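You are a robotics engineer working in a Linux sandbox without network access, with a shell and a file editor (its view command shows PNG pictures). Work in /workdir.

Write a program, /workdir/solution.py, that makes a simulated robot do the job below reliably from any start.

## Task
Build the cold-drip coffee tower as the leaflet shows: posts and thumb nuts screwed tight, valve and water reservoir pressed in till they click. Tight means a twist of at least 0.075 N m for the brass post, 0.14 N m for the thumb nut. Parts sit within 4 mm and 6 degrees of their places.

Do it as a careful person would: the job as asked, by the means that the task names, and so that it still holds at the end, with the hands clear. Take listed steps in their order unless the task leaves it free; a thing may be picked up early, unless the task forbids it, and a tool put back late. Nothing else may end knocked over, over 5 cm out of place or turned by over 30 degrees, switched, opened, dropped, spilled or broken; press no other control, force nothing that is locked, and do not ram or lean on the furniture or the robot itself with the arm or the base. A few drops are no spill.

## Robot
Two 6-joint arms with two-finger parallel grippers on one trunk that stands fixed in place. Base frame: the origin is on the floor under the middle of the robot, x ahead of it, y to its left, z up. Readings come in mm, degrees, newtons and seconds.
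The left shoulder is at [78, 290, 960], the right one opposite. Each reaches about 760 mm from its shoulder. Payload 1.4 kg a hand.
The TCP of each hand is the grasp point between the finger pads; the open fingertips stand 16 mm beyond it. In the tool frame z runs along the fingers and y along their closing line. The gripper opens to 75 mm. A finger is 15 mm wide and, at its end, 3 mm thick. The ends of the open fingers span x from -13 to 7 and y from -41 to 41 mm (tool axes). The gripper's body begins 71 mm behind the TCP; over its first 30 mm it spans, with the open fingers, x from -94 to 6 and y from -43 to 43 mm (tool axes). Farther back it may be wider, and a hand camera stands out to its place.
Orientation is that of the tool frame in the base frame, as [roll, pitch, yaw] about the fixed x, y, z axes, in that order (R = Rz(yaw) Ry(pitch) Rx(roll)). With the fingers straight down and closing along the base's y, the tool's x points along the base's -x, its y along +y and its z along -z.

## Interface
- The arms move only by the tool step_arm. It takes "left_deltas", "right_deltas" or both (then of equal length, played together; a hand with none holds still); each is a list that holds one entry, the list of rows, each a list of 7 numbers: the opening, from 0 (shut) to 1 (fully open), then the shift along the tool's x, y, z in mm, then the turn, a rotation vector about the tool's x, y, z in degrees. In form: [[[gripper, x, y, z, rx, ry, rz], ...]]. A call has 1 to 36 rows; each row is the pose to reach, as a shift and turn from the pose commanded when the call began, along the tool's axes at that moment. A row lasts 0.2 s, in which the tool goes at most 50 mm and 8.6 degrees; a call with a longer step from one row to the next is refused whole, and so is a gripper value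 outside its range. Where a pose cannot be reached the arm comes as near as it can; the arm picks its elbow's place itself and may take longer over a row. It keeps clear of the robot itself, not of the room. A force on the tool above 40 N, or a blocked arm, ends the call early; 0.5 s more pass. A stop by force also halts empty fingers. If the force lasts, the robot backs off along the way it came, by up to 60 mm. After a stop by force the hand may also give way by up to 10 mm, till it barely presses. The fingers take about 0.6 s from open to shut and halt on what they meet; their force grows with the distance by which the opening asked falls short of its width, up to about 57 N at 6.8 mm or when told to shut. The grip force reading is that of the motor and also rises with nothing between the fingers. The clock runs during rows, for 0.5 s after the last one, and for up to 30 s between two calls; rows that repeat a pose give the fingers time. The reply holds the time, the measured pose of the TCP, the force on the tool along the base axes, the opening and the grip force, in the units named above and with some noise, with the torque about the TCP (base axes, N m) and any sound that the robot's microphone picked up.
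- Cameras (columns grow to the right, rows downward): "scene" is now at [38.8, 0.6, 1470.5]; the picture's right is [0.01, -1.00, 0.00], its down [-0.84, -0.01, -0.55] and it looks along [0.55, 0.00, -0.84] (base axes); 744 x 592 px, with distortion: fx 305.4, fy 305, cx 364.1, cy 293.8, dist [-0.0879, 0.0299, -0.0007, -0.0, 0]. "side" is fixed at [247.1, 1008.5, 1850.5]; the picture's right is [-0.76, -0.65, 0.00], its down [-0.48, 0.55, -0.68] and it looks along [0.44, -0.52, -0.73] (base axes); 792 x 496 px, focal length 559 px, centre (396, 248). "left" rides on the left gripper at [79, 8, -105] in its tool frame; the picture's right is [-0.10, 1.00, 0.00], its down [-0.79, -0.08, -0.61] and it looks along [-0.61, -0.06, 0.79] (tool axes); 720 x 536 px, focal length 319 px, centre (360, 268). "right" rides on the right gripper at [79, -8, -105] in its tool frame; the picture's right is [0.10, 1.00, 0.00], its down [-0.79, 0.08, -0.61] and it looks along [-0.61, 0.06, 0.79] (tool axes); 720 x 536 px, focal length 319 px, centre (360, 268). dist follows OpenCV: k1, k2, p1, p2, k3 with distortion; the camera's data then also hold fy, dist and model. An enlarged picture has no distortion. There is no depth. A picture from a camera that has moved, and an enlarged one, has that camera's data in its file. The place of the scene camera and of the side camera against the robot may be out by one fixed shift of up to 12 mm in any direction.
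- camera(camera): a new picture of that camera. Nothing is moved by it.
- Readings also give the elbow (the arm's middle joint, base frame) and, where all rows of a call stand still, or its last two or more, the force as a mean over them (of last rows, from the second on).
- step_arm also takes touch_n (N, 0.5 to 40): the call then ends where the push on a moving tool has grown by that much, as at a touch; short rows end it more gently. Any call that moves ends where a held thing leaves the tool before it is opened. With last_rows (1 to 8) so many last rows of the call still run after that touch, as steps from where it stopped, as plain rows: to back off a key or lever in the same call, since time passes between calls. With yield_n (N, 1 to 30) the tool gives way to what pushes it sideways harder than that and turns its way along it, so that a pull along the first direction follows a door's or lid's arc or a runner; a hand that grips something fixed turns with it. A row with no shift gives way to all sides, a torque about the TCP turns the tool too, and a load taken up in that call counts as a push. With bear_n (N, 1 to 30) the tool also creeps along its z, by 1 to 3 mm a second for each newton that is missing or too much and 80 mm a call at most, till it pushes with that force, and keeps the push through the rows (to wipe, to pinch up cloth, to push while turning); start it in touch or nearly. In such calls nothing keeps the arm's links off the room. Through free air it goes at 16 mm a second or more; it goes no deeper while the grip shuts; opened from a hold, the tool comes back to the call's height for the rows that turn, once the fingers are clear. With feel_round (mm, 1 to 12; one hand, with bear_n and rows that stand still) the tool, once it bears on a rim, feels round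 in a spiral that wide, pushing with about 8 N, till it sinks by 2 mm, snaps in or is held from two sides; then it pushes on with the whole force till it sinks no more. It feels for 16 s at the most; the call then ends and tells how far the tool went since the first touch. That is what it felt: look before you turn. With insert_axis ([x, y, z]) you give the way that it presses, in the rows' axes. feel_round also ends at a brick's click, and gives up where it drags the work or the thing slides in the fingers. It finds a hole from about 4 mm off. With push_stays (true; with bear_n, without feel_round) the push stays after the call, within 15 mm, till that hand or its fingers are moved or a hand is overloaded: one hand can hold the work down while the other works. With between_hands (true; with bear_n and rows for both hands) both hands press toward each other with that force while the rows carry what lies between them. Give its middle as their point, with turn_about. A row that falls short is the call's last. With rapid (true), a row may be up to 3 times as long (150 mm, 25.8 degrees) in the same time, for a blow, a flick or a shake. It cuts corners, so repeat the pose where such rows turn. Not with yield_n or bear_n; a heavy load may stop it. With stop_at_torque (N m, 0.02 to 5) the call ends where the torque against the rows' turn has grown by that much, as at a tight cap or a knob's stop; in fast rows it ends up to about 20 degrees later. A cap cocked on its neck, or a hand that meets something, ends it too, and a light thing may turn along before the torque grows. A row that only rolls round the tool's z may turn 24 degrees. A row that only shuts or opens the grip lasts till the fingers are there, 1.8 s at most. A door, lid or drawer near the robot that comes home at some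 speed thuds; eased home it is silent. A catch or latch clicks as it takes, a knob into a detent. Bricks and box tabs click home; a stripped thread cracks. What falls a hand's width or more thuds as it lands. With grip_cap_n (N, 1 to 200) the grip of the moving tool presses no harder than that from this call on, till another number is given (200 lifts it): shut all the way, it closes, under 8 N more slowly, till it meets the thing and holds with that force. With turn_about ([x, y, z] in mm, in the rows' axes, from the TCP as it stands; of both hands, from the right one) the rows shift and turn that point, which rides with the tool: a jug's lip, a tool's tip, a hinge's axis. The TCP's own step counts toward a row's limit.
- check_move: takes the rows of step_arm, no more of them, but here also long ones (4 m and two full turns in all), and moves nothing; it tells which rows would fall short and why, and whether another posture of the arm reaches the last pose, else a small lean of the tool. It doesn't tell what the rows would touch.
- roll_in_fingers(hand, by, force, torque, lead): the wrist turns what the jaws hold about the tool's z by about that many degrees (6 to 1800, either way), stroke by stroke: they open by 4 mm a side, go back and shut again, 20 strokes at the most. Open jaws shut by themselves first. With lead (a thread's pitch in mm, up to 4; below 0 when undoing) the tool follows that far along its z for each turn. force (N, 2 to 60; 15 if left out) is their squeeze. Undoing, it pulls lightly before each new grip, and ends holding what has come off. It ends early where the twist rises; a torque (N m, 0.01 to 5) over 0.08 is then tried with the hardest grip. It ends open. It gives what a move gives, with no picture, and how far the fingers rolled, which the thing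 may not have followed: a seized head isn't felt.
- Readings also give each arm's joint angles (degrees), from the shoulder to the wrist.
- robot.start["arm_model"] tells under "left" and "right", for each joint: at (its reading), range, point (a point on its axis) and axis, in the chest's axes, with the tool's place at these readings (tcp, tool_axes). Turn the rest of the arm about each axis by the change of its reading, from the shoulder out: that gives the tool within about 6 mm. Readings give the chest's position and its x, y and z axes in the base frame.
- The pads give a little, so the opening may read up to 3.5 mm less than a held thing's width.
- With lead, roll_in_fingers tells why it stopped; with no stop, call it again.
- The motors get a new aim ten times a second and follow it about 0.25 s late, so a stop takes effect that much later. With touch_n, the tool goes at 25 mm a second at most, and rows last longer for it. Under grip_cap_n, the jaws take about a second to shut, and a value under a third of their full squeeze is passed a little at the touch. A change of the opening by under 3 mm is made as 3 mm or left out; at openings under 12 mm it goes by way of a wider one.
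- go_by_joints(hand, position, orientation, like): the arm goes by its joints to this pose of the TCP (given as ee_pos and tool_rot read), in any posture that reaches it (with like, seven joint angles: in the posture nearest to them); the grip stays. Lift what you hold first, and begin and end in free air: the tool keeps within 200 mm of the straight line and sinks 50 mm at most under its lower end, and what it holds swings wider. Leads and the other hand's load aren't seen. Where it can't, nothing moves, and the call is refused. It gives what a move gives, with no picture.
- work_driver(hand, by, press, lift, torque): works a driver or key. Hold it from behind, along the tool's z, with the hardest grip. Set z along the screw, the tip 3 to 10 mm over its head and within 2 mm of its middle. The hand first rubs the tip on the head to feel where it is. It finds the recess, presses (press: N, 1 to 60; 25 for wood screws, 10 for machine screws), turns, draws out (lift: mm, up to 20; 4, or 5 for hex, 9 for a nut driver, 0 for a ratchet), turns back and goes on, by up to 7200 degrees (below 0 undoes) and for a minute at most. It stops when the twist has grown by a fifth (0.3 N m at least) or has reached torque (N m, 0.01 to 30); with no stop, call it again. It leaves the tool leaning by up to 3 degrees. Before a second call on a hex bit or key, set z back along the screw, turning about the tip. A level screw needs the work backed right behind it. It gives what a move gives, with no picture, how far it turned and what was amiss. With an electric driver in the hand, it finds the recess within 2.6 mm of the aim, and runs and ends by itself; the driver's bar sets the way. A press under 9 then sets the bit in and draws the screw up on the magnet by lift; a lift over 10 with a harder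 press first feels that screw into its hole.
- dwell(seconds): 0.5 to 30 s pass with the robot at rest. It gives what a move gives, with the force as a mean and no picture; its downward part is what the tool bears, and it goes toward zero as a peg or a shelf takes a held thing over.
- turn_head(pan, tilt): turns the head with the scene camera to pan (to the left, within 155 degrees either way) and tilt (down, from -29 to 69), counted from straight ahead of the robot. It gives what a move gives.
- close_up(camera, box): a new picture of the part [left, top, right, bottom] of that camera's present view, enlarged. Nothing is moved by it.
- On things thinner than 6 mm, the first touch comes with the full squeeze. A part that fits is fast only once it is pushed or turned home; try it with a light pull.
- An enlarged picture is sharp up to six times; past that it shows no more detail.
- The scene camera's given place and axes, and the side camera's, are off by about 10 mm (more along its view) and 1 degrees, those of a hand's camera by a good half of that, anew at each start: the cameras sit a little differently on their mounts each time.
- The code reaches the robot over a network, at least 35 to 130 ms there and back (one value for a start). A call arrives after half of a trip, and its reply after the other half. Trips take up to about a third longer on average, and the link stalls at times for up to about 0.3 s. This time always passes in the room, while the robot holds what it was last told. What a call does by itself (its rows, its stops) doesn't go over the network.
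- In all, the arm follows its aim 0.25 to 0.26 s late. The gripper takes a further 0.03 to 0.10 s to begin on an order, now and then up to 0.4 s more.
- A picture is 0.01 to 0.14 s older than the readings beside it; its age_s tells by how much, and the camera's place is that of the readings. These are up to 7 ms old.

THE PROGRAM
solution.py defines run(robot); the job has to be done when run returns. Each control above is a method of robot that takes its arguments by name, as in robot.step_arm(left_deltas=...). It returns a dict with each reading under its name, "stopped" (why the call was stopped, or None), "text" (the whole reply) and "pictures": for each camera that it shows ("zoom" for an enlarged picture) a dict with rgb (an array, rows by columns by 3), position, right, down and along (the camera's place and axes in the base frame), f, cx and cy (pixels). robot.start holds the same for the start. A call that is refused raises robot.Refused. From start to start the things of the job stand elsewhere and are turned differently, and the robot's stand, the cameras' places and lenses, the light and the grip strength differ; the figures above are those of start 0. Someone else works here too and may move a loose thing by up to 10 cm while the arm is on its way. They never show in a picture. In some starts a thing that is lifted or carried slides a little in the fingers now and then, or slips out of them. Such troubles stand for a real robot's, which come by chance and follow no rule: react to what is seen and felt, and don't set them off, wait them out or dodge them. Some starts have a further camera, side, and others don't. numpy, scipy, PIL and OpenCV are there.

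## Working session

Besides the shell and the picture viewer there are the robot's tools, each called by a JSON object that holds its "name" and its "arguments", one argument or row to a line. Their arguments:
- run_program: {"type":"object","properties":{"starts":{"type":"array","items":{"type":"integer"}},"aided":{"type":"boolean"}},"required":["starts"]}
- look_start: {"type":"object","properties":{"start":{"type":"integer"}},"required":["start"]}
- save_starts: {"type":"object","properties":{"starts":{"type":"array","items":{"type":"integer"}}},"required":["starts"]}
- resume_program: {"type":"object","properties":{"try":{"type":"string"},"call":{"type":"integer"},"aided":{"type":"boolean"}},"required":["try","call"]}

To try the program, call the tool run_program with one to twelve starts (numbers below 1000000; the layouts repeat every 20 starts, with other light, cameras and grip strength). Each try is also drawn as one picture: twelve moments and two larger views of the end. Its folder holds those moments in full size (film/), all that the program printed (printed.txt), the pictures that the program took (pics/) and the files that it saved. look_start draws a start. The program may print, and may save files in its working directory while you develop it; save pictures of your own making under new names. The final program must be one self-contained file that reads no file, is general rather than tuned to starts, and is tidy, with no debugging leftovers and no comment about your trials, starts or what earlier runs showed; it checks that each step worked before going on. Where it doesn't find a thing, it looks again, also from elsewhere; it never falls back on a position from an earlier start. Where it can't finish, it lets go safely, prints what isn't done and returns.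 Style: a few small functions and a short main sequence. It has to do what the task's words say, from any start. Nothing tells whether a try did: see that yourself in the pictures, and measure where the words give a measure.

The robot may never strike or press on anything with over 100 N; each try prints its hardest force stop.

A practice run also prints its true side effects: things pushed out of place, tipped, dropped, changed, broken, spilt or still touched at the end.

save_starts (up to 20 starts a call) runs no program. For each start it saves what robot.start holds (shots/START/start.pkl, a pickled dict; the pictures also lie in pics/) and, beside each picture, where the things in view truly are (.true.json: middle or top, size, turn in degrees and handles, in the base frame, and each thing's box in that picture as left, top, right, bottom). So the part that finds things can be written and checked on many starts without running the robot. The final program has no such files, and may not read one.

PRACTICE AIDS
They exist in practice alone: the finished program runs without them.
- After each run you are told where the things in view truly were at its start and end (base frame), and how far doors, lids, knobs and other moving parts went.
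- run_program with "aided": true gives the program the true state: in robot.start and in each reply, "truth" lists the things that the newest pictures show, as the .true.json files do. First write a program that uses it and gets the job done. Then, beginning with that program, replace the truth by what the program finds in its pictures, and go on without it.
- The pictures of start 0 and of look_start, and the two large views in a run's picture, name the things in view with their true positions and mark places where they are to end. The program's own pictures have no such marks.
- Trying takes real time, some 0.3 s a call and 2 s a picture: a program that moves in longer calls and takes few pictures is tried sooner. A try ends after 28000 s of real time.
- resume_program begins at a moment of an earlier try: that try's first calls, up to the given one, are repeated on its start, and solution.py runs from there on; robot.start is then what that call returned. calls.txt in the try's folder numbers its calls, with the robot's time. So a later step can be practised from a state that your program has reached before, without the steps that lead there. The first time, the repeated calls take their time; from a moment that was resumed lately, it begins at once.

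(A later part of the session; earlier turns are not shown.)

```bash
cd /workdir/dev; cat src/40_arm.py
```

```text
# ---------------------------------------------------------------- an arm

LINK_WEIGHTS = np.array([0, 12.8, 8.8, 4.4, 3.9, 6.9])
LINK_CENTRES = [(0, 0, 0), (0, 0, 132), (122, 0, 30), (74, 0, 0), (35, 0, 0), (90, 0, -5)]
STIFFNESS = np.array([1.4, 1.4, 1.4, 0.17, 0.17, 0.17])  # N m for each degree that a motor trails its command
FLEX = np.array([0.04, 0.048, 0.031, 0.23, 0.25, 0.23])  # degrees that a link bends beyond its motor, per N m
PLAY, DRAG = 0.12, np.array([0.5, 0.5, 0.5, 0.02, 0.02, 0.02])  # a link's play, and the torque that makes it trail
FRICTION, LOAD_FRICTION = np.array([0.25, 0.25, 0.2, 0.3, 0.3, 0.3]), np.array([0, 0.05, 0.05, 0.2, 0.2, 0])
ERROR_SPREAD = np.array([[10, 10, 1.5, 0.2, 0.2, 1],  # the arm's place against the scene camera's map
                         [0.4, 0.4, 0.4, 4, 3, 3],  # offsets of the joints
                         [0, 0.006, 0.006, 0.03, 0.04, 0],  # more flex
                         [12, 6, 4, 0.3, 0.7, 0.4]])  # skew
SKEW_LIMIT = 11.3


def moments(side, q, points, forces):
    """Torque (N m) of each force, at its point, about each joint."""
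    frames = link_frames(side, q)
    levers = np.asarray(points)[:, None] - np.array(frames)[:6, :3, 3]
    return (np.cross(levers, np.asarray(forces)[:, None]) * joint_axes(side, frames)).sum(2) / 1000


def own_weight(side, q):
    centres = [apply(F, centre) for F, centre in zip(link_frames(side, q), LINK_CENTRES)]
    return np.tril(moments(side, q, centres, np.outer(LINK_WEIGHTS, -UP))).sum(0)


def row_counts(side, path, pace):
    """How many rows each leg of a path takes at up to pace mm, and a fifth as many degrees, a row."""
    poses = np.array([forward(side, q) for q in path])
    turns = length(turn_vector(poses[:-1, :3, :3].transpose(0, 2, 1) @ poses[1:, :3, :3]))
    return np.max([length(np.diff(poses[:, :3, 3], axis=0)), 5 * turns, 5 * np.abs(np.diff(path, axis=0)).max(1)], 0) / pace


def eased(side, path, pace):
    """One posture for each row along a path, with a soft start and stop."""
    run = np.r_[0, np.cumsum(row_counts(side, path, pace) + 1e-6)]
    count = int(run[-1]) + 3
    speed = np.r_[np.minimum(1, (np.minimum(np.arange(count), np.arange(count)[::-1]) + 0.5) / 2), 0]
    return list(np.array([np.interp(np.cumsum(speed) / speed.sum() * run[-1], run, joint) for joint in np.transpose(path)]).T)


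class Arm:
    """An arm's shape, its true posture, and commands that make up for its soft and sticky joints."""

    def __init__(self, robot, name, side):
        self.robot, self.name, self.side = robot, name, side
        self.frame = Body("frame", T=np.eye(4))
        self.links = [Body("link", solids, parent=self.frame) for solids in LINKS]
        self.hand = Body("hand", PALM, parent=self.frame)
        self.fingers = [Body("finger", solids, parent=self.hand) for solids in FINGERS]
        self.errors, self.samples = np.zeros((4, 6)), []
        self.way, self.sag, self.drag = np.zeros(6), np.array([0, -0.2, -0.35, 0, 0, 0]), np.zeros(6)
        self.opening, self.held, self.push, self.heard = 75.0, None, 0.0, ""
        self.command = self.read_joints(robot.start)
        self.camera = Body(name, T=inv(forward(side, self.command)) @ given_pose(robot.start["pictures"][name]), parent=self.hand)
        self.absorb(robot.start)

    @property
    def bodies(self):
        return self.links + [self.hand] + self.fingers

    @property
    def root(self):
        return pose(turn(self.errors[0, 3:]), self.errors[0, :3] + TABLE * UP) @ shift(-TABLE * UP)

    def read_joints(self, reply):
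        """The joint angles, with their rounding refined by the tool's position."""
        q = np.delete(reply[self.name + "_joint angles"], 2)
        J = np.radians(jacobian(self.side, q)[:3])
        return q + J.T @ np.linalg.solve(J @ J.T + 20 * np.eye(3), reply[self.name + "_ee_pos"] - forward(self.side, q)[:3, 3])

    def load_torques(self, q, push):
        """The torques from the held part's weight, and from pushing down with it or with the fingertips."""
        point = FINGERTIP if self.held is None else apply(inv(self.hand.world), self.held.middle)
        weight = 0 if self.held is None else WEIGHTS.get(self.held.name, 0.3)
        return moments(self.side, q, [apply(forward(self.side, q), point)], [(push - weight) * UP])[0]

    def skew(self, reading):
        """The part of the joints' error that acts like a shift and turn of the whole arm."""
        twist = np.r_[self.errors[3, :3], np.radians(self.errors[3, 3:])]
        change = np.degrees(np.linalg.solve(jacobian(self.side, reading, arm_root(self.side)), twist))
        return change * SKEW_LIMIT / max(length(change), SKEW_LIMIT)

    def give(self, torques, way):
        """The part of the joints' error that comes from offset, bending and play."""
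        torques = torques - DRAG * way
        return self.errors[1] + (FLEX + self.errors[2]) * torques + PLAY * np.tanh(torques / 0.05)

    def true_posture(self, reading, torques, way):
        return reading + self.skew(reading) + self.give(torques, way)

    def reading_for(self, q, give, rounds=6):
        reading = q - give
        for _ in range(rounds):
            reading = q - give - self.skew(reading)
        return reading

    def lead(self, torques):
        """Degrees by which each joint's command has to be ahead of it, in the way that it moves."""
        return self.sag + self.way * (FRICTION + LOAD_FRICTION * np.abs(torques) + self.drag)

    def absorb(self, reply):
        self.reading, self.gap = self.read_joints(reply), reply[self.name + "_finger_gap"]
        weight = own_weight(self.side, self.reading + self.errors[1])
        self.yielded = self.reading - self.command + self.lead(weight)
        self.torques = weight + STIFFNESS * (self.yielded - np.clip(self.yielded, -0.3, 0.3))
        self.posture = self.true_posture(self.reading, self.torques, self.way)
        self.show(self.posture, self.gap)

    def show(self, q, gap):
        """Puts the arm's bodies into a posture."""
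        frames = link_frames(self.side, q)
        for body, T in zip(self.bodies, frames[:5] + [frames[6], shift(0, gap / 2, 0), shift(0, -gap / 2, 0)]):
            body.T = T

    def posture_for(self, T, margin=1.0):
        q = inverse(self.side, inv(self.frame.T) @ T)
        return q if self.margin(q) >= margin else None

    def margin(self, q):
        """The joint margin of a posture and, near the limits, of its reading too."""
        margin = joint_margin(q)
        return min(margin, joint_margin(self.reading_for(q, self.errors[1], 1))) if -2 < margin < 14 else margin

    def learn(self):
        """Refits the arm's errors to all poses in which the hand was seen, the present one included."""
        def misfit(scaled):
            self.errors = scaled.reshape(4, 6) * ERROR_SPREAD
            root = self.root
            E = np.array([inv(seen) @ root @ forward(self.side, self.true_posture(*state)) for *state, seen in self.samples])
            off = forward(self.side, self.true_posture(q, own_weight(self.side, q), np.zeros(6))) - truest
            return np.r_[E[:, :3, 3].ravel() / 0.7, turn_vector(E).ravel() / 0.15, off[:3, 3] / 1.5, scaled]

        truest = tool_pose((420, 300 * self.side, 810), 0, 85)  # where the readings are nearest to the truth
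        q = inverse(self.side, truest)
        self.samples.append((self.reading, self.torques, self.way.copy(), self.hand.world))
        start = (self.errors / np.maximum(ERROR_SPREAD, 1e-9)).ravel()
        misfit(least_squares(misfit, start, loss="soft_l1", f_scale=1.5, xtol=1e-3, ftol=1e-3).x)
        self.frame.T, self.posture = self.root, self.true_posture(self.reading, self.torques, self.way)
        self.show(self.posture, self.gap)

    def send(self, postures, push=0.0, openings=None):
        """One row for each posture. A joint's command leads by its friction, in the way it moves, and by its load."""
        rows, origin, turning_point = [], inv(forward(self.side, self.command)), self.posture
        pushes = push if np.ndim(push) else np.linspace(self.push, push, len(postures) + 1)[1:]
        for q, self.push, self.opening in zip(postures, pushes, openings or itertools.repeat(self.opening)):
            self.way = np.where(np.abs(q - turning_point) * JOINT_LEVERS > 0.8, np.sign(q - turning_point), self.way)
            turning_point = np.where((q - turning_point) * self.way > 0, q, turning_point)
            load = self.load_torques(q, self.push)
            torques = own_weight(self.side, q) + load
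            self.command = self.reading_for(q, self.give(torques, self.way)) + self.lead(torques) - load / STIFFNESS
            rows.append(self.row(origin @ forward(self.side, self.command)))
        return self.step(rows)

    def row(self, move=np.eye(4)):
        return np.r_[self.opening / 75, move[:3, 3], turn_vector(move)].tolist()

    def step(self, rows, **options):
        reply = self.robot.step_arm(**{self.name + "_deltas": [rows]}, rapid=True, **options)
        self.absorb(reply)
        self.heard += str(reply.get("heard") or "")
        if reply["stopped"]:
            self.relax()
            raise Trouble(f"the {self.name} arm was stopped: {reply['stopped']}")
        if self.held and self.gap < 4:
            raise Trouble(f"the {self.held.name} has slipped out of the fingers")
        return reply

    def relax(self):
        """Commands the pose that the arm reads, so that it pushes nothing and the command is known again."""
        self.command, self.way, self.push = self.reading, np.zeros(6), 0.0
        T = forward(self.side, self.command)
        angles = Rotation.from_matrix(T[:3, :3]).as_euler("xyz", degrees=True)
        with contextlib.suppress(self.robot.Refused):
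            self.absorb(self.robot.go_by_joints(hand=self.name, position=T[:3, 3].tolist(), orientation=angles.tolist(),
                                                like=np.insert(self.command, 2, 0).tolist()))

    def follow(self, path, pace, free=False):
        """Moves through the postures at up to pace mm, and a fifth as many degrees, a row.

        A move in free air teaches the arm how far its joints trail.
        """
        path, pace, half = np.array([self.posture, *path]), np.broadcast_to(pace, len(path)), len(path) // 2
        counts = row_counts(self.side, path, pace)
        if half and (counts.sum() > 32 or counts @ pace > 5 * 170):
            self.follow(path[1:half + 1], pace[:half])
            return self.follow(path[half + 1:], pace[half:], free)
        self.send(eased(self.side, path, pace))
        miss = np.clip(path[-1] - self.posture, -0.6, 0.6)
        telling = free & (((self.posture - path[0]) * self.way > 0.1) | (miss * self.way > 0))
        self.sag = np.clip(self.sag + 0.25 * miss * telling, -1.2, 1.2)
        self.drag = np.clip(self.drag + 0.25 * miss * telling * self.way, -0.5, 0.8)

    def glide(self, T, pace, free=False):
        """Moves the tool straight to a pose."""
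        start = self.hand.world
        count = int(max(length(T[:3, 3] - start[:3, 3]) / 8, length(turn_vector(inv(start) @ T)) / 4)) + 1
        path = [self.posture_for(blend(start, T, (k + 1) / count), -1) for k in range(count)]
        if any(q is None for q in path):
            raise Trouble(f"the {self.name} arm cannot reach that far")
        self.follow(path, pace, free)

    def home_in(self, T, pace):
        """Glides to a pose in free air, and corrects what that missed."""
        for _ in range(3):
            self.glide(T, pace, free=True)
            if length((T - self.hand.world)[:3, 3]) < 1.6:
                return

    def grip(self, force):
        self.opening = 0.0
        self.step([self.row()], grip_cap_n=force)

    def spread(self, opening):
        self.opening = min(opening, 75.0)
        self.step([self.row()], grip_cap_n=200)
```

```bash
cd /workdir/dev; cat src/70_handling.py src/45_cell.py
```

```text
# ---------------------------------------------------------------- handling the parts

TIGHT, CLICKS = {"post": 0.075, "nut": 0.14}, ("valve", "reservoir")  # the twist asked for (N m); what is pressed in
Seat = collections.namedtuple("Seat", "height rest gates")

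# A part's height over the base's top, how much higher it rests till it is screwed or pressed home,
# and the heights over its seat at which it meets something that it has to be lined up with.
SEATS = {"post": Seat(0, 4, [11.5]), "flask": Seat(0, 0, [6]), "wide shelf": Seat(90, 0, [134, 116]),
         "chamber": Seat(86, 0, [16]), "filter": Seat(105, 8, [47]), "spreader": Seat(145, 0, [7]),
         "narrow shelf": Seat(205, 0, [19]), "nut": Seat(217.5, 6, [7.5]), "valve": Seat(195.3, 2, [18]),
         "reservoir": Seat(228.4, 2, [15]), "cover": Seat(306.5, 0, [7])}

# How far a part may have shifted (mm) and turned (degrees) since it was last seen.
HELD, RESTING, NUDGED = np.array([2, 1, 2, 2, 3, 2]), np.array([2, 2, 2, 2, 2, 2]), np.array([0.7, 0.7, 0.05, 0.05, 0.05, 0.5])


def watch(cell, arm, point):
    """Brings the other hand to where its camera sees the point from another side."""
    helper, seen_along = cell.other(arm), bearing(point - arm.camera.world[:3, 3])
    choices = []
    for heading, dip, distance in itertools.product(range(-110, 111, 10), (30, 42, 55, 70), (220, 280, 350, 430)):
        T = tool_pose(point, heading, dip) @ shift(-CAMERA_IN_TOOL - distance * unit([-0.3, 0, 1]))
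        q = helper.posture_for(T, 6)
        if q is not None:
            choices.append((distance / 100 + 5 * abs(np.cos(np.radians(heading - seen_along))) + strain([q]) / 4, T, q))
    near = point + arc(0, 0, 12)[::6] @ np.eye(3)[:2]
    for _, T, q in sorted(choices, key=first):
        hidden = any(body.hides(near, apply(T, CAMERA_IN_TOOL), 2).any() for body in arm.bodies)
        if not hidden and cell.clearance(helper, [q], 75)[0] > 50:
            helper.opening = 75.0
            with contextlib.suppress(NoWay):
                return cell.travel(helper, q)


def sight(cell, arm, part, freedom, point=None):
    """Measures a part's pose anew, and the base's with it."""
    point = part.middle if point is None else point
    tower = [other for other in cell.parts if cell.base in other.chain() and length((point - cell.base.middle)[:2]) < 100]
    for reach in (6, 18):
        before = part.T, cell.base.T
        matches = cell.look(arm, point, {cell.base: NUDGED * reach / 6, part: np.multiply(freedom, reach / 6)}, reach)
        amiss = [bodies[0] for bodies in ([part], tower) if agreement({b: matches[b] for b in bodies}, 25, 0.6) < cell.strictness]
        if not amiss:
            return
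        part.T, cell.base.T = before
    raise Trouble(f"the {amiss[0].name} is not where it was expected")


def grasp(arm, grip, force=30):
    arm.grip(force)
    arm.heard = ""
    if not -5 < arm.gap - grip.width < 3:
        arm.spread(open_gap(grip))
        raise Trouble(f"the {arm.name} hand did not get its grip")


def release(reach):
    arm = reach.arm
    arm.held.attach(None)
    arm.held = None
    arm.spread(open_gap(reach.grip, RELEASE))
    arm.glide(shift(reach.away) @ arm.hand.world, 10)


def comes_up(arm, move):
    """Lifts the held part in short steps, and gives up if the hand is held back, so that nothing else is carried off."""
    start, count = arm.hand.world, int(length(move) / 19) + 1
    for goal in (shift(move * (k + 1) / count) @ start for k in range(count)):
        arm.glide(goal, 8)
        if goal[2, 3] - arm.hand.world[2, 3] > 10:
            arm.glide(start, 8)
            return False
    return True


def leave_stuck(cell, arm):
    """Lets go of a part that does not come up; in the tower, its thread or catch has taken."""
    part = arm.held
    release(Reach(0, arm, held_grip(arm), None, -50 * arm.hand.world[:3, 2]))
    x, y, _ = apply(inv(cell.base.world), part.middle)
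    if part.name in (*TIGHT, *CLICKS) and abs(x) < 85 and abs(y) < 8:
        part.attach(cell.base)
    raise Trouble(f"the {part.name} is stuck")


def lift_off(cell, arm):
    """Lifts the part just grasped: straight up, or aslant where something overhangs it."""
    def room(move):
        way = [shift(move * share) @ arm.hand.world for share in (0.15, 0.3, 0.5, 0.75, 1)]
        return min(cell.room(arm, way, [cell.furniture[1]]), 3)

    moves = [PICK_LIFT * UP] + [np.r_[aside, PICK_LIFT] for r in (15, 35, 70) for aside in arc(0, 0, r)[::4]]
    seated = arm.held.world[2, 2] > 0.99 and (arm.held.world[2, 3] > TABLE + 10 or arm.held.name in CLICKS)
    move = moves[0] if seated or room(moves[0]) == 3 else max(moves, key=lambda move: room(move) - length(move) / 50)
    if not comes_up(arm, move):
        leave_stuck(cell, arm)


def pick(cell, part, reach):
    arm, before = reach.arm, part.world
    arm.opening = min(reach.grip.width + 30, 75)
    cell.travel(arm, arm.posture_for(shift(reach.away) @ reach.tool))
    sight(cell, arm, part, 2 * NUDGED)
    if length(part.world[:3, 3] - before[:3, 3]) > 5:
        raise Trouble(f"the {part.name} has been moved")
    arm.opening = open_gap(reach.grip)
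    tool = part.world @ inv(before) @ reach.tool
    arm.glide(shift(reach.away / 2) @ tool, 15, free=True)
    arm.home_in(tool, 10)
    grasp(arm, reach.grip)
    arm.held = part
    part.attach(arm.hand)
    lift_off(cell, arm)


def hand_over(cell, part, giver, take):
    """Passes the part to the other hand."""
    sight(cell, giver, part, HELD)
    give = Reach(0, giver, held_grip(giver), None, None)
    meeting = find_meeting(cell, part, give, take)
    if not meeting:
        raise Trouble(f"the hands cannot meet at the {part.name}")
    taker, take = take.arm, meeting[1]
    with posed(giver, meeting[0], giver.gap):
        local = inv(part.world) @ take.tool
    cell.travel(giver, meeting[0])
    taker.opening = open_gap(take.grip)
    cell.travel(taker, taker.posture_for(shift(take.away) @ take.tool))
    for back in (18, 0):
        sight(cell, taker, part, HELD)
        taker.home_in(part.world @ local @ shift(0, 0, -back), 12)
    grasp(taker, take.grip)
    giver.spread(open_gap(give.grip))
    giver.held, taker.held = None, part
    part.attach(taker.hand)
    giver.glide(giver.hand.world @ shift(0, 0, -50), 12)
    cell.park(giver)
    sight(cell, taker, part, HELD)


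def put_down(cell, arm):
    """Lays the held part on a free spot of the table that both hands reach."""
    part, others = arm.held, [other for other in cell.parts if other is not arm.held] + cell.furniture[2:]
    sight(cell, arm, part, HELD)
    upright, lying = restings(part.name)
    poses = upright * (part.name not in (*CLICKS, "post")) + sorted(lying, key=lambda T: 3 * abs(T[2, 2]) - T[0, 2])
    spots = apply(cell.furniture[1].T, [(x, y, 0) for x in range(70, 300, 20) for y in range(-70, -500 - x, -20)])
    costs = length(spots[:, :2] - (400, 0)) - 5 * np.min([other.distance(spots + 10 * UP, 110) for other in others], 0)
    for T, spot in itertools.product(poses, spots[np.argsort(costs)[:40:4]]):
        reach = find_reach(cell, arm, held_grip(arm), part, shift(spot) @ T, PICK_LIFT, RELEASE)
        if reach and apart([part.at(shift(spot) @ T)], others) > 15:
            cell.travel(arm, arm.posture_for(shift(0, 0, PICK_LIFT) @ reach.tool))
            sight(cell, arm, part, HELD)
            arm.glide(shift(0, 0, -2) @ reach.tool, 6)
            return release(reach)
    raise Trouble(f"there is no place to put the {part.name} down")


def drag_out(cell, part):
    """Slides a flat part toward the free middle of the table, with the shut fingertips on it; tells whether it could."""
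    touch = apply(part.world, part.solids[0].loops[0][-1, 1] * UP)
    others = [other for other in cell.parts if other is not part] + cell.furniture[2:]
    moves, choices = arc(0, 0, 65) @ np.eye(3)[:2], []
    move = min(moves, key=lambda move: length((touch + move)[:2]) - 2 * apart([part.at(shift(move) @ part.T)], others))
    for arm, heading, (dip, roll) in itertools.product(cell.arms, range(-45, 46, 15), POKES):
        T = tool_pose(touch, bearing(touch - arm_root(arm.side)) + heading, dip, roll) @ shift(-FINGERTIP)
        way = [arm.posture_for(shift(step) @ T, 2.5) for step in (40 * UP, 0 * UP, move, move + 40 * UP)]
        choices.append((strain(way) - dip / 10, arm, T, way))
    for cost, arm, T, way in sorted(choices, key=first):
        if cost < np.inf and cell.clearance(arm, way, 0, [part], 6).min() > 2:
            arm.spread(0)
            cell.travel(arm, way[0])
            sight(cell, arm, part, NUDGED)
            for step in (-4 * UP, move - 4 * UP, move + 40 * UP):
                arm.glide(shift(step) @ T, 6)
            part.T = shift(move) @ part.T
            return True


def bring_nearer(cell, part):
    """Moves a part that lies or is held badly to a better place; the fingers may graze a neighbour to get at it."""
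    for room in () if part.parent else (1.2, -0.5, -2, -3.5):
        starts = list(reaches(cell, part, part.world, PICK_LIFT, 14, room))
        if starts:
            pick(cell, part, min(starts, key=first))
            break
        if part.name in ("spreader", "cover") and stands(part) and drag_out(cell, part):
            break
    for arm in cell.arms:
        if arm.held:
            put_down(cell, arm)


def fetch(cell, part, goal, lift):
    """Gets the part into a hand that can take it to its goal, and returns that hand's Reach there."""
    for arm in cell.arms:
        reach = arm.held is part and find_reach(cell, arm, held_grip(arm), part, goal, lift, RELEASE)
        if reach:
            return reach
    plan = plan_grips(cell, part, goal, lift)
    if not plan:
        bring_nearer(cell, part)
        raise Trouble(f"no grip brought the {part.name} from where it lay to its place")
    if plan[0].arm.held is not part:
        pick(cell, part, plan[0])
    for give, take in zip(plan, plan[1:]):
        hand_over(cell, part, give.arm, take)
    arm = plan[-1].arm
    for grip, room in itertools.product((held_grip(arm), plan[-1].grip), (1.2, -0.5)):
        reach = find_reach(cell, arm, grip, part, goal, lift, RELEASE, room)
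        if reach:
            return reach
    raise Trouble(f"the {part.name} sits badly in the hand")


def seat_of(cell, part, x):
    """The pose of the part in the tower, turned as little from its present one as its symmetry allows."""
    seat, R = cell.base.world @ shift(x, 0, BASE_TOP + SEATS[part.name].height), part.world[:3, :3]
    if part.name in PINCHES:
        return pose(swing(R[:, 2], seat[:3, 2]) @ R, seat[:3, 3])
    return min((seat @ S for S in symmetries(part.name)), key=lambda T: length(turn_vector(R.T @ T[:3, :3])))


def off_seat(cell, part, x):
    """How far the part is beside its seat and over it (mm), and how far it is turned from it (degrees)."""
    miss = inv(seat_of(cell, part, x)) @ part.world
    ends = np.outer([-1, 1], [0 if part.name in PINCHES else POST_SPAN, 0, 0])
    return length((apply(miss, ends) - ends)[:, :2]).max(), miss[2, 3], length(turn_vector(miss))


def hold_over(cell, arm, x, offset, pace, free):
    """Moves the held part to an offset from its seat."""
    arm.glide(shift(offset) @ seat_of(cell, arm.held, x) @ inv(arm.held.T), pace, free)


def pass_gate(cell, arm, x, gate, rest):
    """Lowers the held part through a gate, lining it up on the way; where it catches, lifts it and tries again."""
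    part = arm.held
    for attempt in range(14):
        if attempt and not comes_up(arm, (gate + 18 - off_seat(cell, part, x)[1]) * UP):
            return
        aim = np.r_[DICE.normal(0, 0.08 * attempt, 2), 0]
        for height in (18, 12, 7, 3.5):
            hold_over(cell, arm, x, aim + (gate + height) * UP, 6, True)
            if height == 12:
                sight(cell, arm, part, HELD, part.world[:3, 3])
        if off_seat(cell, part, x)[0] < 1.6 + 0.2 * attempt:
            hold_over(cell, arm, x, aim + max(gate - 9, rest - 3) * UP, 3, False)
            sight(cell, arm, part, HELD, part.world[:3, 3])
            aside, height, turned = off_seat(cell, part, x)
            if height < max(gate - 4, rest + 2.5) and aside < 3 and turned < 4:
                return
    raise Trouble(f"the {part.name} does not go in")


def set_in(cell, part, x):
    """Fetches a part and lowers it onto its seat; returns the Reach of the hand that still holds it."""
    seat = SEATS[part.name]
    lift = seat.gates[0] + 20
    reach = fetch(cell, part, shift(0, 0, seat.rest) @ seat_of(cell, part, x), lift)
    arm = reach.arm
    cell.travel(arm, arm.posture_for(shift(0, 0, lift) @ reach.tool))
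    watch(cell, arm, seat_of(cell, part, x)[:3, 3] + seat.gates[0] * UP)
    sight(cell, arm, part, HELD, part.world[:3, 3])
    for gate in seat.gates:
        pass_gate(cell, arm, x, gate, seat.rest)
    for height in np.arange(seat.rest - 1.5, seat.gates[-1] - 9, 36)[::-1]:
        hold_over(cell, arm, x, height * UP, 6, False)
        sight(cell, arm, part, HELD, part.world[:3, 3])
    return reach


def let_go(cell, reach, x):
    """Leaves the held part in the tower, and checks that it sits there."""
    arm, part = reach.arm, reach.arm.held
    release(reach)
    part.T = shift(0, 0, SEATS[part.name].rest * (part.name in TIGHT)) @ seat_of(cell, part, x)
    sight(cell, arm, part, RESTING, part.world[:3, 3] + 20 * UP)
    aside, height, turned = off_seat(cell, part, x)
    if aside > 3.5 or height > 3.5 + SEATS[part.name].rest * (part.name in TIGHT) or turned > 5.5:
        raise Trouble(f"the {part.name} does not sit well")
    part.attach(cell.base)


def draw_out(cell, arm):
    """Lifts the held part straight up till it is clear of the other parts."""
    part, others = arm.held, [other for other in cell.parts if other is not arm.held]
    rises = (z for z in range(0, 170, 10) if apart([part.at(shift(0, 0, z) @ part.world)], others) > 6)
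    rise = next(rises, 0)
    if rise and not comes_up(arm, max(rise, 30) * UP):
        leave_stuck(cell, arm)


def stand_back(cell):
    """Ends whatever the hands were doing, and takes the empty ones out of the way."""
    for arm in sorted(cell.arms, key=lambda arm: (arm.push, -length(arm.hand.world[:3, 3] - cell.base.middle))):
        if arm.held and arm.gap < 4:
            cell.lose(arm.held)
            arm.held = None
        if arm.push:
            arm.send([arm.posture] * 6)
        if arm.held:
            draw_out(cell, arm)
            continue
        if arm.gap > arm.opening + 2:
            arm.spread(arm.gap + RELEASE)
        cell.park(arm)


# ---------------------------------------------------------------- the work cell

PARKED = np.array([-60.0, -20, 70, 60, 90, 0])
TILE = np.array([700, 546])  # the pixels that each enlarged picture adds to a panorama
CALIBRATION_POSES = [(340, 0, 65, 0), (340, -30, 50, 35), (290, -10, 80, -25), (350, 35, 60, 25), (400, 40, 40, -30),
                     (470, 0, 40, 0)]  # distance from the shoulder, heading, dip and roll


class Router:
    """Finds a path of postures that keeps room mm clear, or near its ends about as much as they have themselves."""

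    def __init__(self, arm, goal, room, clearance):
        self.arm, self.room, self.clearance, self.ends = arm, room, clearance, np.array([arm.posture, goal])
        at_ends = clearance(self.ends)
        if at_ends[1] < -2:
            raise NoWay(f"no room for the {arm.name} arm")
        self.least = np.clip(1, at_ends - 5, at_ends - 0.7)

    def is_free(self, a, b):
        for path in (densely([a, b], step) for step in (100, 14)):
            wanted = (self.least + 0.06 * span(path[:, None] - self.ends)).min(1)
            if (self.clearance(path) < np.minimum(wanted, self.room)).any():
                return False
        return True

    def stray(self, q):
        """A random posture near this one, more likely up and back."""
        T, size = forward(self.arm.side, q), DICE.choice((15, 40, 100))
        move = DICE.random(3) @ [UP, -T[:3, 2], 0.6 * DICE.normal(size=3)]
        return inverse(self.arm.side, pose(turn(DICE.normal(0, DICE.random() * size / 4, 3)) @ T[:3, :3], T[:3, 3] + size * move))

    def shorten(self, path):
        leap = next(k for k in range(len(path) - 1, 0, -1) if k == 1 or self.is_free(path[0], path[k]))
        return [path[0], *(self.shorten(path[leap:]) if leap < len(path) - 1 else path[-1:])]

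    def find(self):
        """Grows branches from both ends till two of them can be joined."""
        if self.is_free(*self.ends):
            return self.ends
        trees = [[[q]] for q in self.ends]
        for side in (0, 1) * 600:
            branch = trees[side][int(len(trees[side]) * DICE.random() ** 0.7)]
            q = self.stray(branch[-1])
            if self.arm.margin(q) > min(5, self.arm.margin(branch[-1])) and self.is_free(branch[-1], q):
                trees[side].append(branch + [q])
                other = max(trees[1 - side], key=lambda other: len(other) * DICE.random())
                if self.is_free(q, other[-1]):
                    return self.shorten((branch + [q] + other[::-1])[::1 - 2 * side])
        raise NoWay(f"no free way for the {self.arm.name} arm")


class Cell:
    """The robot and all that is known to be round it."""

    def __init__(self, robot):
        self.robot = robot
        self.arms = [Arm(robot, "left", 1), Arm(robot, "right", -1)]
        self.head = Body("scene", T=given_pose(robot.start["pictures"]["scene"]))
        self.furniture = [Body("trunk", TRUNK, np.eye(4))]
        self.missing, self.parts = [Body(name, SHAPES[name]) for name in SHAPES for _ in PEGS.get(name, "1")], []
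        self.base, self.block = self.missing[:2]
        self.strictness = 0.45  # a part that shows less than this share of its edges counts as moved

    def other(self, arm):
        return self.arms[arm is self.arms[0]]

    def named(self, name):
        return [part for part in self.parts if part.name == name]

    def lose(self, part):
        self.parts.remove(part)
        self.missing.append(part)
        part.attach(None)

    @property
    def movables(self):
        return self.parts + self.arms[0].bodies + self.arms[1].bodies

    def enlarged(self, camera, slope, spread):
        """An enlarged picture round a ray of the camera; slope and spread (upward) are tangents of angles."""
        lens = self.robot.start["pictures"][camera.name]
        size, (k1, k2), r2 = np.array(lens["rgb"].shape[1::-1]), lens.get("dist", (0, 0))[:2], slope @ slope
        half = size * np.clip(lens["f"] * spread / size[1], 1 / 12, 1 / 2.2)
        centre = np.clip([lens["cx"], lens["cy"]] + lens["f"] * slope * (1 + k1 * r2 + k2 * r2 ** 2), half, size - half)
        box = [int(x) for x in np.r_[centre - half, centre + half]]
        return self.robot.close_up(camera=camera.name, box=box)["pictures"]["zoom"]

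    def view(self, camera, point=None, radius=0):
        """A new picture; if a point is given, an enlarged one of what lies within the radius of it."""
        if point is None:
            return View(self.robot.camera(camera=camera.name)["pictures"][camera.name], camera)
        P = apply(inv(camera.world), point)
        depth = max(P[2], 1)
        return View(self.enlarged(camera, P[:2] / depth, radius * length(P) / depth ** 2), camera)

    def panorama(self, camera, points):
        """A view of all the points, put together from enlarged pictures."""
        P, f = apply(inv(camera.world), points), 1400 if camera is self.head else 750
        pixels = f * np.clip(P[:, :2] / np.maximum(P[:, 2:], 1), (-0.85, -0.65), (0.85, 0.65))
        counts = np.ceil((np.ptp(pixels, axis=0) + 0.15 * f) / TILE).astype(int)
        size = counts * TILE
        corner, rgb = (pixels.min(0) + pixels.max(0) - size) / 2, np.zeros((*size[::-1], 3), np.uint8)
        for index in np.ndindex(*counts):
            tile = self.enlarged(camera, (corner + np.add(index, 0.5) * TILE) / f, 0.53 * TILE[1] / f)
            k = f / tile["f"]
            warp = np.c_[k * np.eye(2), -corner - 0.5 - k * (np.array([tile["cx"], tile["cy"]]) - 0.5)]
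            cv2.warpAffine(np.ascontiguousarray(tile["rgb"], np.uint8), warp, size, rgb, borderMode=cv2.BORDER_TRANSPARENT)
        return View({"rgb": rgb, "f": f, "cx": -corner[0], "cy": -corner[1]}, camera)

    def refit(self, views, freedoms, doubt=1.5, reach=6.0):
        """Fits the cameras, which may be off by doubt mm, and the bodies that are given a freedom, to the views."""
        unknowns = [Unknown(body, spread, apply(body.T @ inv(body.world), body.middle)) for body, spread in freedoms.items()]
        cameras = [view.camera for view in views]
        for arm in self.arms:
            if arm.camera in cameras:
                arm.frame.T = arm.root
                unknowns.append(Unknown(arm.frame, [doubt] * 3 + [doubt / 5] * 3, arm.hand.world[:3, 3]))
        if self.head in cameras:
            unknowns.append(Unknown(self.head, [0.1] * 3 + [0.02] * 3))
        return fit(itertools.product(views, self.parts), unknowns, self.movables, reach)

    def look(self, arm, point, freedoms, reach=6.0):
        """Refits to pictures of the point from the arm's own camera, and from the others that have it in view."""
        views = [self.view(arm.camera), self.view(self.head, point, 130)]
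        helper = self.other(arm).camera
        if angle_between(apply(inv(helper.world), point), UP) < 42:
            views.append(self.view(helper, point, 95))
        return self.refit(views, freedoms, reach / 4, reach)

    def clearance(self, arm, postures, gap, ignore=(), caution=3):
        """For each posture, the least distance of the arm and its load from anything else."""
        load = [arm.held] if arm.held and arm.held not in ignore else []
        probes, own = [], []
        for q in postures:
            arm.show(q, gap)
            tip = np.vstack([arm.hand.skin(caution)] + [body.skin() for body in arm.fingers + load])
            own.append(min((link.distance(tip[::5, :3], 100) - tip[::5, 3]).min() for link in arm.links[:2]))
            probes.append(np.vstack([tip] + [link.skin(caution + 3) for link in arm.links[1:]]))
        arm.show(arm.posture, arm.gap)
        rows = np.vstack(probes)
        others = [b for b in self.furniture + self.movables if b not in arm.bodies + load and b not in ignore]
        distance = np.min([body.distance(rows[:, :3], 120) for body in others], 0) - rows[:, 3]
        return np.minimum(distance.reshape(len(probes), -1).min(1), own)

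    def room(self, arm, poses, ignore=()):
        """The least clearance of the arm in these poses of its tool; minus infinity if it does not reach them."""
        way = [arm.posture_for(T) for T in poses]
        return -np.inf if any(q is None for q in way) else self.clearance(arm, way, arm.gap, ignore).min()

    def travel(self, arm, goal, room=20.0):
        """Moves to a posture round all that is in the way, and the more slowly the nearer it passes."""
        if goal is None:
            raise NoWay(f"the {arm.name} arm cannot reach that far")
        clearance = functools.partial(self.clearance, arm, gap=max(arm.gap, arm.opening))
        path = densely(Router(arm, goal, room, clearance).find(), 20)[1:]
        arm.follow(path, np.clip(2.5 * clearance(path), 12, 45 if arm.held else 75), free=True)

    def park(self, arm):
        if length(arm.posture - PARKED) > 5:
            self.travel(arm, PARKED)

    def calibrate(self, arm):
        """Learns the arm's errors from pictures of the parts, taken in several postures."""
        ahead, doubt = unit((np.mean([part.middle for part in self.parts], 0) - arm_root(arm.side)) * [1, 1, 0]), 15.0
        for distance, heading, dip, roll in CALIBRATION_POSES:
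            T = tool_pose(arm_root(arm.side) + distance * ahead, bearing(ahead) + heading * arm.side, dip, roll * arm.side)
            postures = (arm.posture_for(shift(0, 0, z) @ T, 8) for z in range(-50, 200, 25))
            q = next((q for q in postures if q is not None and self.clearance(arm, [q], 75)[0] > 25 + 2 * doubt), None)
            if q is not None:
                self.travel(arm, q, 20 + 2 * doubt)
                if agreement(self.refit([self.view(arm.camera)], {}, doubt, 3 * doubt)) > 0.45:
                    arm.learn()
                    doubt = max(doubt / 3, 2.5)
                arm.frame.T = arm.root
        if len(arm.samples) < 3:
            raise Trouble(f"the {arm.name} hand's camera does not recognise the parts")

    def fit_mount(self, arm):
        """Finds where the camera sits on its hand, from the outline of the fingers at two openings."""
        sightings = []
        for opening in (20, 75):
            arm.spread(opening)
            outlines = [Body("outline", [Wire(FINGER_OUTLINE * [1, side, 1])], shift(0, side * arm.gap / 2, 0), arm.hand) for side in (1, -1)]
            sightings += itertools.product([self.view(arm.camera)], outlines)
        fit(sightings, [Unknown(arm.camera, [8, 8, 8, 0.5, 0.5, 0.5])], [], 25)
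```

```bash
cd /workdir/dev; cat exp3.py lab.py conf.py mv.sh; cat ../runs/028_start41/printed.txt | cut -c1-250; cat ../runs/028_start53/printed.txt | cut -c1-250
```

```text
"""whole job under the harness; conf.py: FROM (step to resume at, None = whole), TO"""
from lab import *
import lab,re,conf
KNOWN=set()
_get=Spy.__getattr__
def get(s,k):
    f=_get(s,k)
    def g(**a):
        r=f(**a)
        for line in r['text'].splitlines():
            key=re.sub(r'[-\d.]+','',line)[:60]
            if key not in KNOWN or re.search('sound|click|thud|crack|hear|left the|slid',line):
                KNOWN.add(key)
                with open('odd.txt','a') as o: print(N[0],k,line[:300],file=o)
        return r
    return g
Spy.__getattr__=get
def report(cell,name):
    if not cell.robot.truth: return
    cell.view(cell.head);b=[t for t in cell.robot.truth if NAME.get(t['name'])=='base']
    for t in cell.robot.truth:
        if NAME.get(t['name'])==name and b and length(np.subtract(t['centre'],b[0]['centre'])[:2])<100: print(name,(rot('z',-b[0]['yaw'])@np.subtract(t['centre'],[*b[0]['centre'][:2],0])).round().astype(int),t['tilt'] or '',end='')
    print(end='| ')
_do=tower.do_step
def do_step(cell,name,x,*a):
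    k=STEPS.index((name,x));save(cell,f'step{k}');note('STEP',k,name)
    if k>=conf.TO: raise SystemError('stop')
    WATCH[:]=[1] if name in conf.WATCH and cell.robot.truth else [];CELL[:]=[cell]
    _do(cell,name,x,*a);report(cell,name)
tower.do_step=do_step
_init=Trouble.__init__
def init(s,*a):
    _init(s,*a);note('TROUBLE',*a,[f.name for f in traceback.extract_stack()[-7:-1]])
Trouble.__init__=init
@guarded
def run(robot):
    k=conf.FROM
    if k is not None:
        cell=restore(robot,getattr(conf,'STATE',None) or latest(f'step{k}'));tower.Cell=lambda r:cell;tower.get_ready=lambda c:None;tower.STEPS=STEPS[k:]
    tower.run(robot)
"""dev harness: logging, overlays, state pickles"""
from dv import *
import tower,time,os,traceback
LOG=[];N=[0]
class Spy:
    def __init__(s,robot): s.r=robot;s.start=robot.start;s.Refused=robot.Refused;s.truth=robot.start.get('truth');s.t=robot.start.get('time_s',0)
    def __getattr__(s,k):
        def f(**a):
            r=getattr(s.r,k)(**a);N[0]+=1;s.last=r
            if r.get('truth'): s.truth=r['truth']
            if 'time_s' in r: s.t=r['time_s']
            if r.get('stopped'): print(f'[{N[0]}] STOPPED',r['stopped'])
            for key in r:
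                if 'sound' in key or 'hear' in key: print(f'[{N[0]}]',key,r[key])
            return r
        return f
def state(cell):
    B=cell.parts+cell.furniture+[b for a in cell.arms for b in (a.hand,)]
    ix=lambda b:None if b not in B else B.index(b)
    return dict(n=N[0],head=cell.head.T,parts=[(b.name,b.T,ix(b.parent)) for b in cell.parts],furn=[(b.name,b.world) for b in cell.furniture],
      extra={k:v for k,v in vars(cell).items() if isinstance(v,(int,float,str,np.ndarray))},
      arms=[dict({k:v for k,v in vars(a).items() if isinstance(v,(float,int,np.ndarray)) or k=='samples'},cam=a.camera.T,fr=a.frame.T,held=ix(a.held)) for a in cell.arms])
def save(cell,tag):
    pickle.dump(dict(state(cell),start={k:v for k,v in cell.robot.start.items() if k!='pictures'},lens={c:dict(p,rgb=p['rgb'].shape) for c,p in cell.robot.start['pictures'].items()}),open(f'{tag}.pkl','wb'))
    print(f'{tag}@{N[0]} w{time.time()-T0:.0f}',end=' ')
class Fake:
    Refused=Exception;t=0
def restore(robot,path):
    S=pickle.load(open(path,'rb'));robot=robot or Fake()
    robot.start=dict(S['start'],pictures={c:dict(p,rgb=np.zeros(p['rgb'],np.uint8)) for c,p in S['lens'].items()})
    cell=Cell(robot);cell.head.T=S['head'];N[0]=S['n'];vars(cell).update(S['extra'])
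    cell.parts=[]
    for n,T,_ in S['parts']:
        b=next(b for b in cell.missing if b.name==n);b.T=T;cell.missing.remove(b);cell.parts.append(b)
    cell.furniture=[Body(n,FURNITURE.get(n,TRUNK),T) for n,T in S['furn']]
    B=cell.parts+cell.furniture+[a.hand for a in cell.arms]
    for b,(_,_,p) in zip(cell.parts,S['parts']): b.parent=None if p is None else B[p]
    for a,d in zip(cell.arms,S['arms']):
        d=dict(d);a.camera.T=d.pop('cam');a.frame.T=d.pop('fr');h=d.pop('held');vars(a).update(d);a.held=None if h is None else B[h];a.show(a.posture,a.gap)
    return cell
T0=time.time()
_step=Arm.step
def step(a,rows,**o):
    r=_step(a,rows,**o);n=a.name
    LOG.append(dict(n=N[0],t=r['time_s'],arm=n,rows=len(rows),cmd=a.command,read=a.reading,j=np.delete(r[n+'_joint angles'],2),pos=r[n+'_ee_pos'],way=a.way.copy(),gap=a.gap,hand=a.hand.world,F=r.get(n+'_mean force',r[n+'_wrist_force']),M=r[n+'_ft_torque'],grip=r[n+'_finger_force']))
    l=LOG[-1]
    with open('moves.txt','a') as f: print(l['n'],l['t'],n[0],len(rows),'p',l['hand'][:3,3].round(1),'lag',None if l['cmd'] is None else l['cmd']-l['read'],''.join('-0+'[int(w)+1] for w in a.way),'bias',np.r_[a.sag,a.drag],'gap',a.gap,l['grip'],'F',l['F'],l['M'],file=f)
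    return r
Arm.step=step
_refit=Cell.refit
def refit(cell,views,freedoms,*a,**k):
    before={b:b.T.copy() for b in freedoms};hands=[x.hand.world for x in cell.arms];S=state(cell)
    m=_refit(cell,views,freedoms,*a,**k)
    with open('moves.txt','a') as f:
        print(N[0],'LOOK %.2f'%agreement(m),[v.camera.name for v in views],*[f'{x.name} {x.hand.world[:3,3]-h[:3,3]} {length(turn_vector(x.hand.world@inv(h))):.2f}' for x,h in zip(cell.arms,hands) if x.camera in [v.camera for v in views]],
          *[f'| {b.name} {m[b].points},{m[b].share:.2f} {b.T[:3,3]-T[:3,3]} {turn_vector(b.T@inv(T))}' for b,T in before.items() if b in m],file=f)
    for i,v in enumerate(views):
        cv2.imwrite(f'v{N[0]:04d}{v.camera.name[0]}{i}.jpg',overlay(v,cell.parts,cell.movables,1),[1,88])
    return m
Cell.refit=refit
def true_cell(robot,run):
    cell=Cell(robot)
    for a in cell.arms: a.follow(densely([a.posture,PARKED],40),75)
    D,cell.parts,cam,V=world(run);cell.head.T=cam.T
    m=([t for t in truth(int(run.split('start')[1])) if 'menu' in t['name']]+[dict(centre=[380,611],yaw=-104)])[0]
    T=pose(rot('z',m['yaw']+98),(*m['centre'][:2],TABLE))@shift(-84,-217,0)
    cell.furniture+=[Body(n,s,T) for n,s in FURNITURE.items()]
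    return cell
def tell(cell,*names):
    print('   truth',[(NAME[t['name']],t['centre'],t['yaw'],t['tilt']) for t in cell.robot.truth or [] if NAME.get(t['name']) in names])
def guarded(f):
    def run(robot):
        try: f(Spy(robot))
        except Exception: print(traceback.format_exc()[-900:])
        pickle.dump(LOG,open('log.pkl','wb'))
    return run
def raw(a,Q,**k):
    o=inv(forward(a.side,a.command));rows=[]
    for q in Q:
        a.command=q;s=o@forward(a.side,q);rows.append([*s[:3,3],*turn_vector(s)])
    return a.step(rows,**k)
def direct(cell,part,goal,lift,arms=None):
    best=(np.inf,)
    for a in arms or cell.arms:
        for g in sorted(grips(part.name),key=lambda g:g.cost):
            if g.cost+4>best[0]: break
            c2,r2=find_reach(cell,a,part,goal,g,lift,8)
            if r2 is None: continue
            c1,r1=find_reach(cell,a,part,part.world,g,35,8)
            if c1+c2+g.cost<best[0]: best=(c1+c2+g.cost,r1,r2)
    return best
def desc(r): return f'{r.arm.name} w{r.grip.width} at{r.grip.tool[:3,3].round()} head {bearing(r.tool[:3,2]):.0f} dip {angle_between(r.tool[:3,2],UP)-90:.0f}'
def look3(cell,a,point,free):
    return cell.refit([cell.view(a.camera),cell.view(cell.other(a).camera,point,80),cell.view(cell.head,point,100)],free)
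def upright(part,goal):
    return pose(swing(part.world[:3,2],UP)@part.world[:3,:3],goal[:3,3])
def where(part,goal): return f'off {part.world[:3,3]-goal[:3,3]} tilt {angle_between(part.world[:3,2],UP):.1f}'
START=int(os.getcwd().split('start')[-1]) if 'start' in os.getcwd() else None
def latest(tag,start=None):
    import glob;return sorted(glob.glob(f'/workdir/runs/*_start{start or START}/{tag}.pkl'))[-1]
def note(*a):
    with open('moves.txt','a') as f: print(N[0],'##',*a,file=f)
_off=tower.off_seat
def off_seat(cell,part,x):
    r=_off(cell,part,x);note(part.name,'aside %.1f height %.1f turned %.1f'%r);return r
tower.off_seat=off_seat
_stroke=tower.stroke
def stroke(sw,p,*a):
    t=_stroke(sw,p,*a);note('twist %.2f'%t,np.ptp(sw.headings),sw.grip.width,*(truth_of(CELL[0],p) if WATCH else ()));return t
tower.stroke=stroke;CELL=[];WATCH=[]
def truth_of(cell,p):
    cell.view(cell.head,p.middle,130)
    t=min((t for t in cell.robot.truth or [] if NAME.get(t['name'])==p.name),key=lambda t:length(t['centre']-p.middle),default=None)
    return (t['centre'],t['yaw'],t['tilt']) if t else ()
_plan=tower.plan_grips
def plan_grips(cell,p,*a):
    t=time.process_time();plan=_plan(cell,p,*a)
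    note('PLAN',p.name,'%.1fs'%(time.process_time()-t),plan and [(r.arm.name,round(r.cost),r.grip.width,round(r.grip.tool[2,3]),round(angle_between(r.grip.tool[:3,2],UP)-90)) for r in plan]);return plan
tower.plan_grips=plan_grips
def pano(s):
    d=os.path.dirname(latest('park',s));cell=restore(None,d+'/park.pkl')
    v=View(dict(rgb=cv2.imread(d+'/pano.png')[...,::-1],f=1400,cx=1050,cy=965),cell.head)
    tr=pickle.load(open(d+'/truth.pkl','rb'))
    return cell,v,tr
FROM=None;TO=99;WATCH=[]
#!/bin/bash
# mv.sh [from] [to] [run]: compact moves log of the newest run
R=${3:-$(ls -d /workdir/runs/* | tail -1)}
awk -v a=${1:-0} -v b=${2:-99999} '$1>=a && $1<=b' $R/moves.txt | sed -E 's/ bias \[[^]]*\]//; s/  +/ /g; s/\[ /[/g; s/ \]/]/g; s/, / /g; s/([ [-])0\.([0-9])/\1.\2/g'
base 0.8; block 0.78; wide shelf 0.93; narrow shelf 0.9; post 0.87; post 0.85; flask 0.7; chamber 0.81; filter 0.76; spreader 0.82; nut 0.64; nut 0.63; valve 0.87; reservoir 0.77; cover 0.88; step0@49 w210 post [-75   0 872] | step1@146 w539 post [-7
Trying the nut again: the right arm was stopped: stopped in row 7 (right hand): the held thing left the tool; the commanded pose is now the measured one.
base 0.8; Trying the nut again: the nut is not where it was expected.
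Trying the nut again: the nut is not where it was expected.
Trying the nut again: the nut is not where it was expected.
Trying the nut again: the nut is not where it was expected.
Trying the nut again: the nut is not where it was expected.
nut [-74  14 991] 4nut [ 75  15 991] 4| step10@1036 w4992 base 0.76; [1081] heard snap
valve [ -1   0 979] | step11@1084 w5176 Trying the reservoir again: the left hand did not get its grip.
Trying the reservoir again: the left hand did not get its grip.
Trying the reservoir again: the left hand did not get its grip.
Trying the reservoir again: the left hand did not get its grip.
Trying the reservoir again: the left hand did not get its grip.
Trying the reservoir again: the left hand did not get its grip.
Trying the reservoir again: the left hand did not get its grip.
Trying the reservoir again: row 1 steps farther than a row can; nothing moved.
Stopping, as the reservoir could not be mounted. Not done: reservoir, cover.
base 0.72; block 0.56; wide shelf 0.91; narrow shelf 0.92; post 0.83; post 0.82; flask 0.72; chamber 0.7; filter 0.74; spreader 0.81; nut 0.62; nut 0.57; valve 0.87; reservoir 0.74; cover 0.81; step0@49 w201 post [-75  -1 872] | step1@153 w548 post [
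chamber 0.76; chamber [  0   0 879] | step5@514 w1283 filter [ -2  -1 885] | step6@558 w1353 spreader [ -1   2 915] | step7@638 w1495 narrow shelf [ -1   1 971] | step8@704 w1608 nut [-75   0 991] | step9@828 w2509 nut [-76   1 991] nut [ 75   0 989]
valve [  1   0 979] | step11@1012 w3416 [1065] heard snap
reservoir [   1    0 1031] | step12@1068 w3565 cover [   1   -1 1081] | The tower is built.
```

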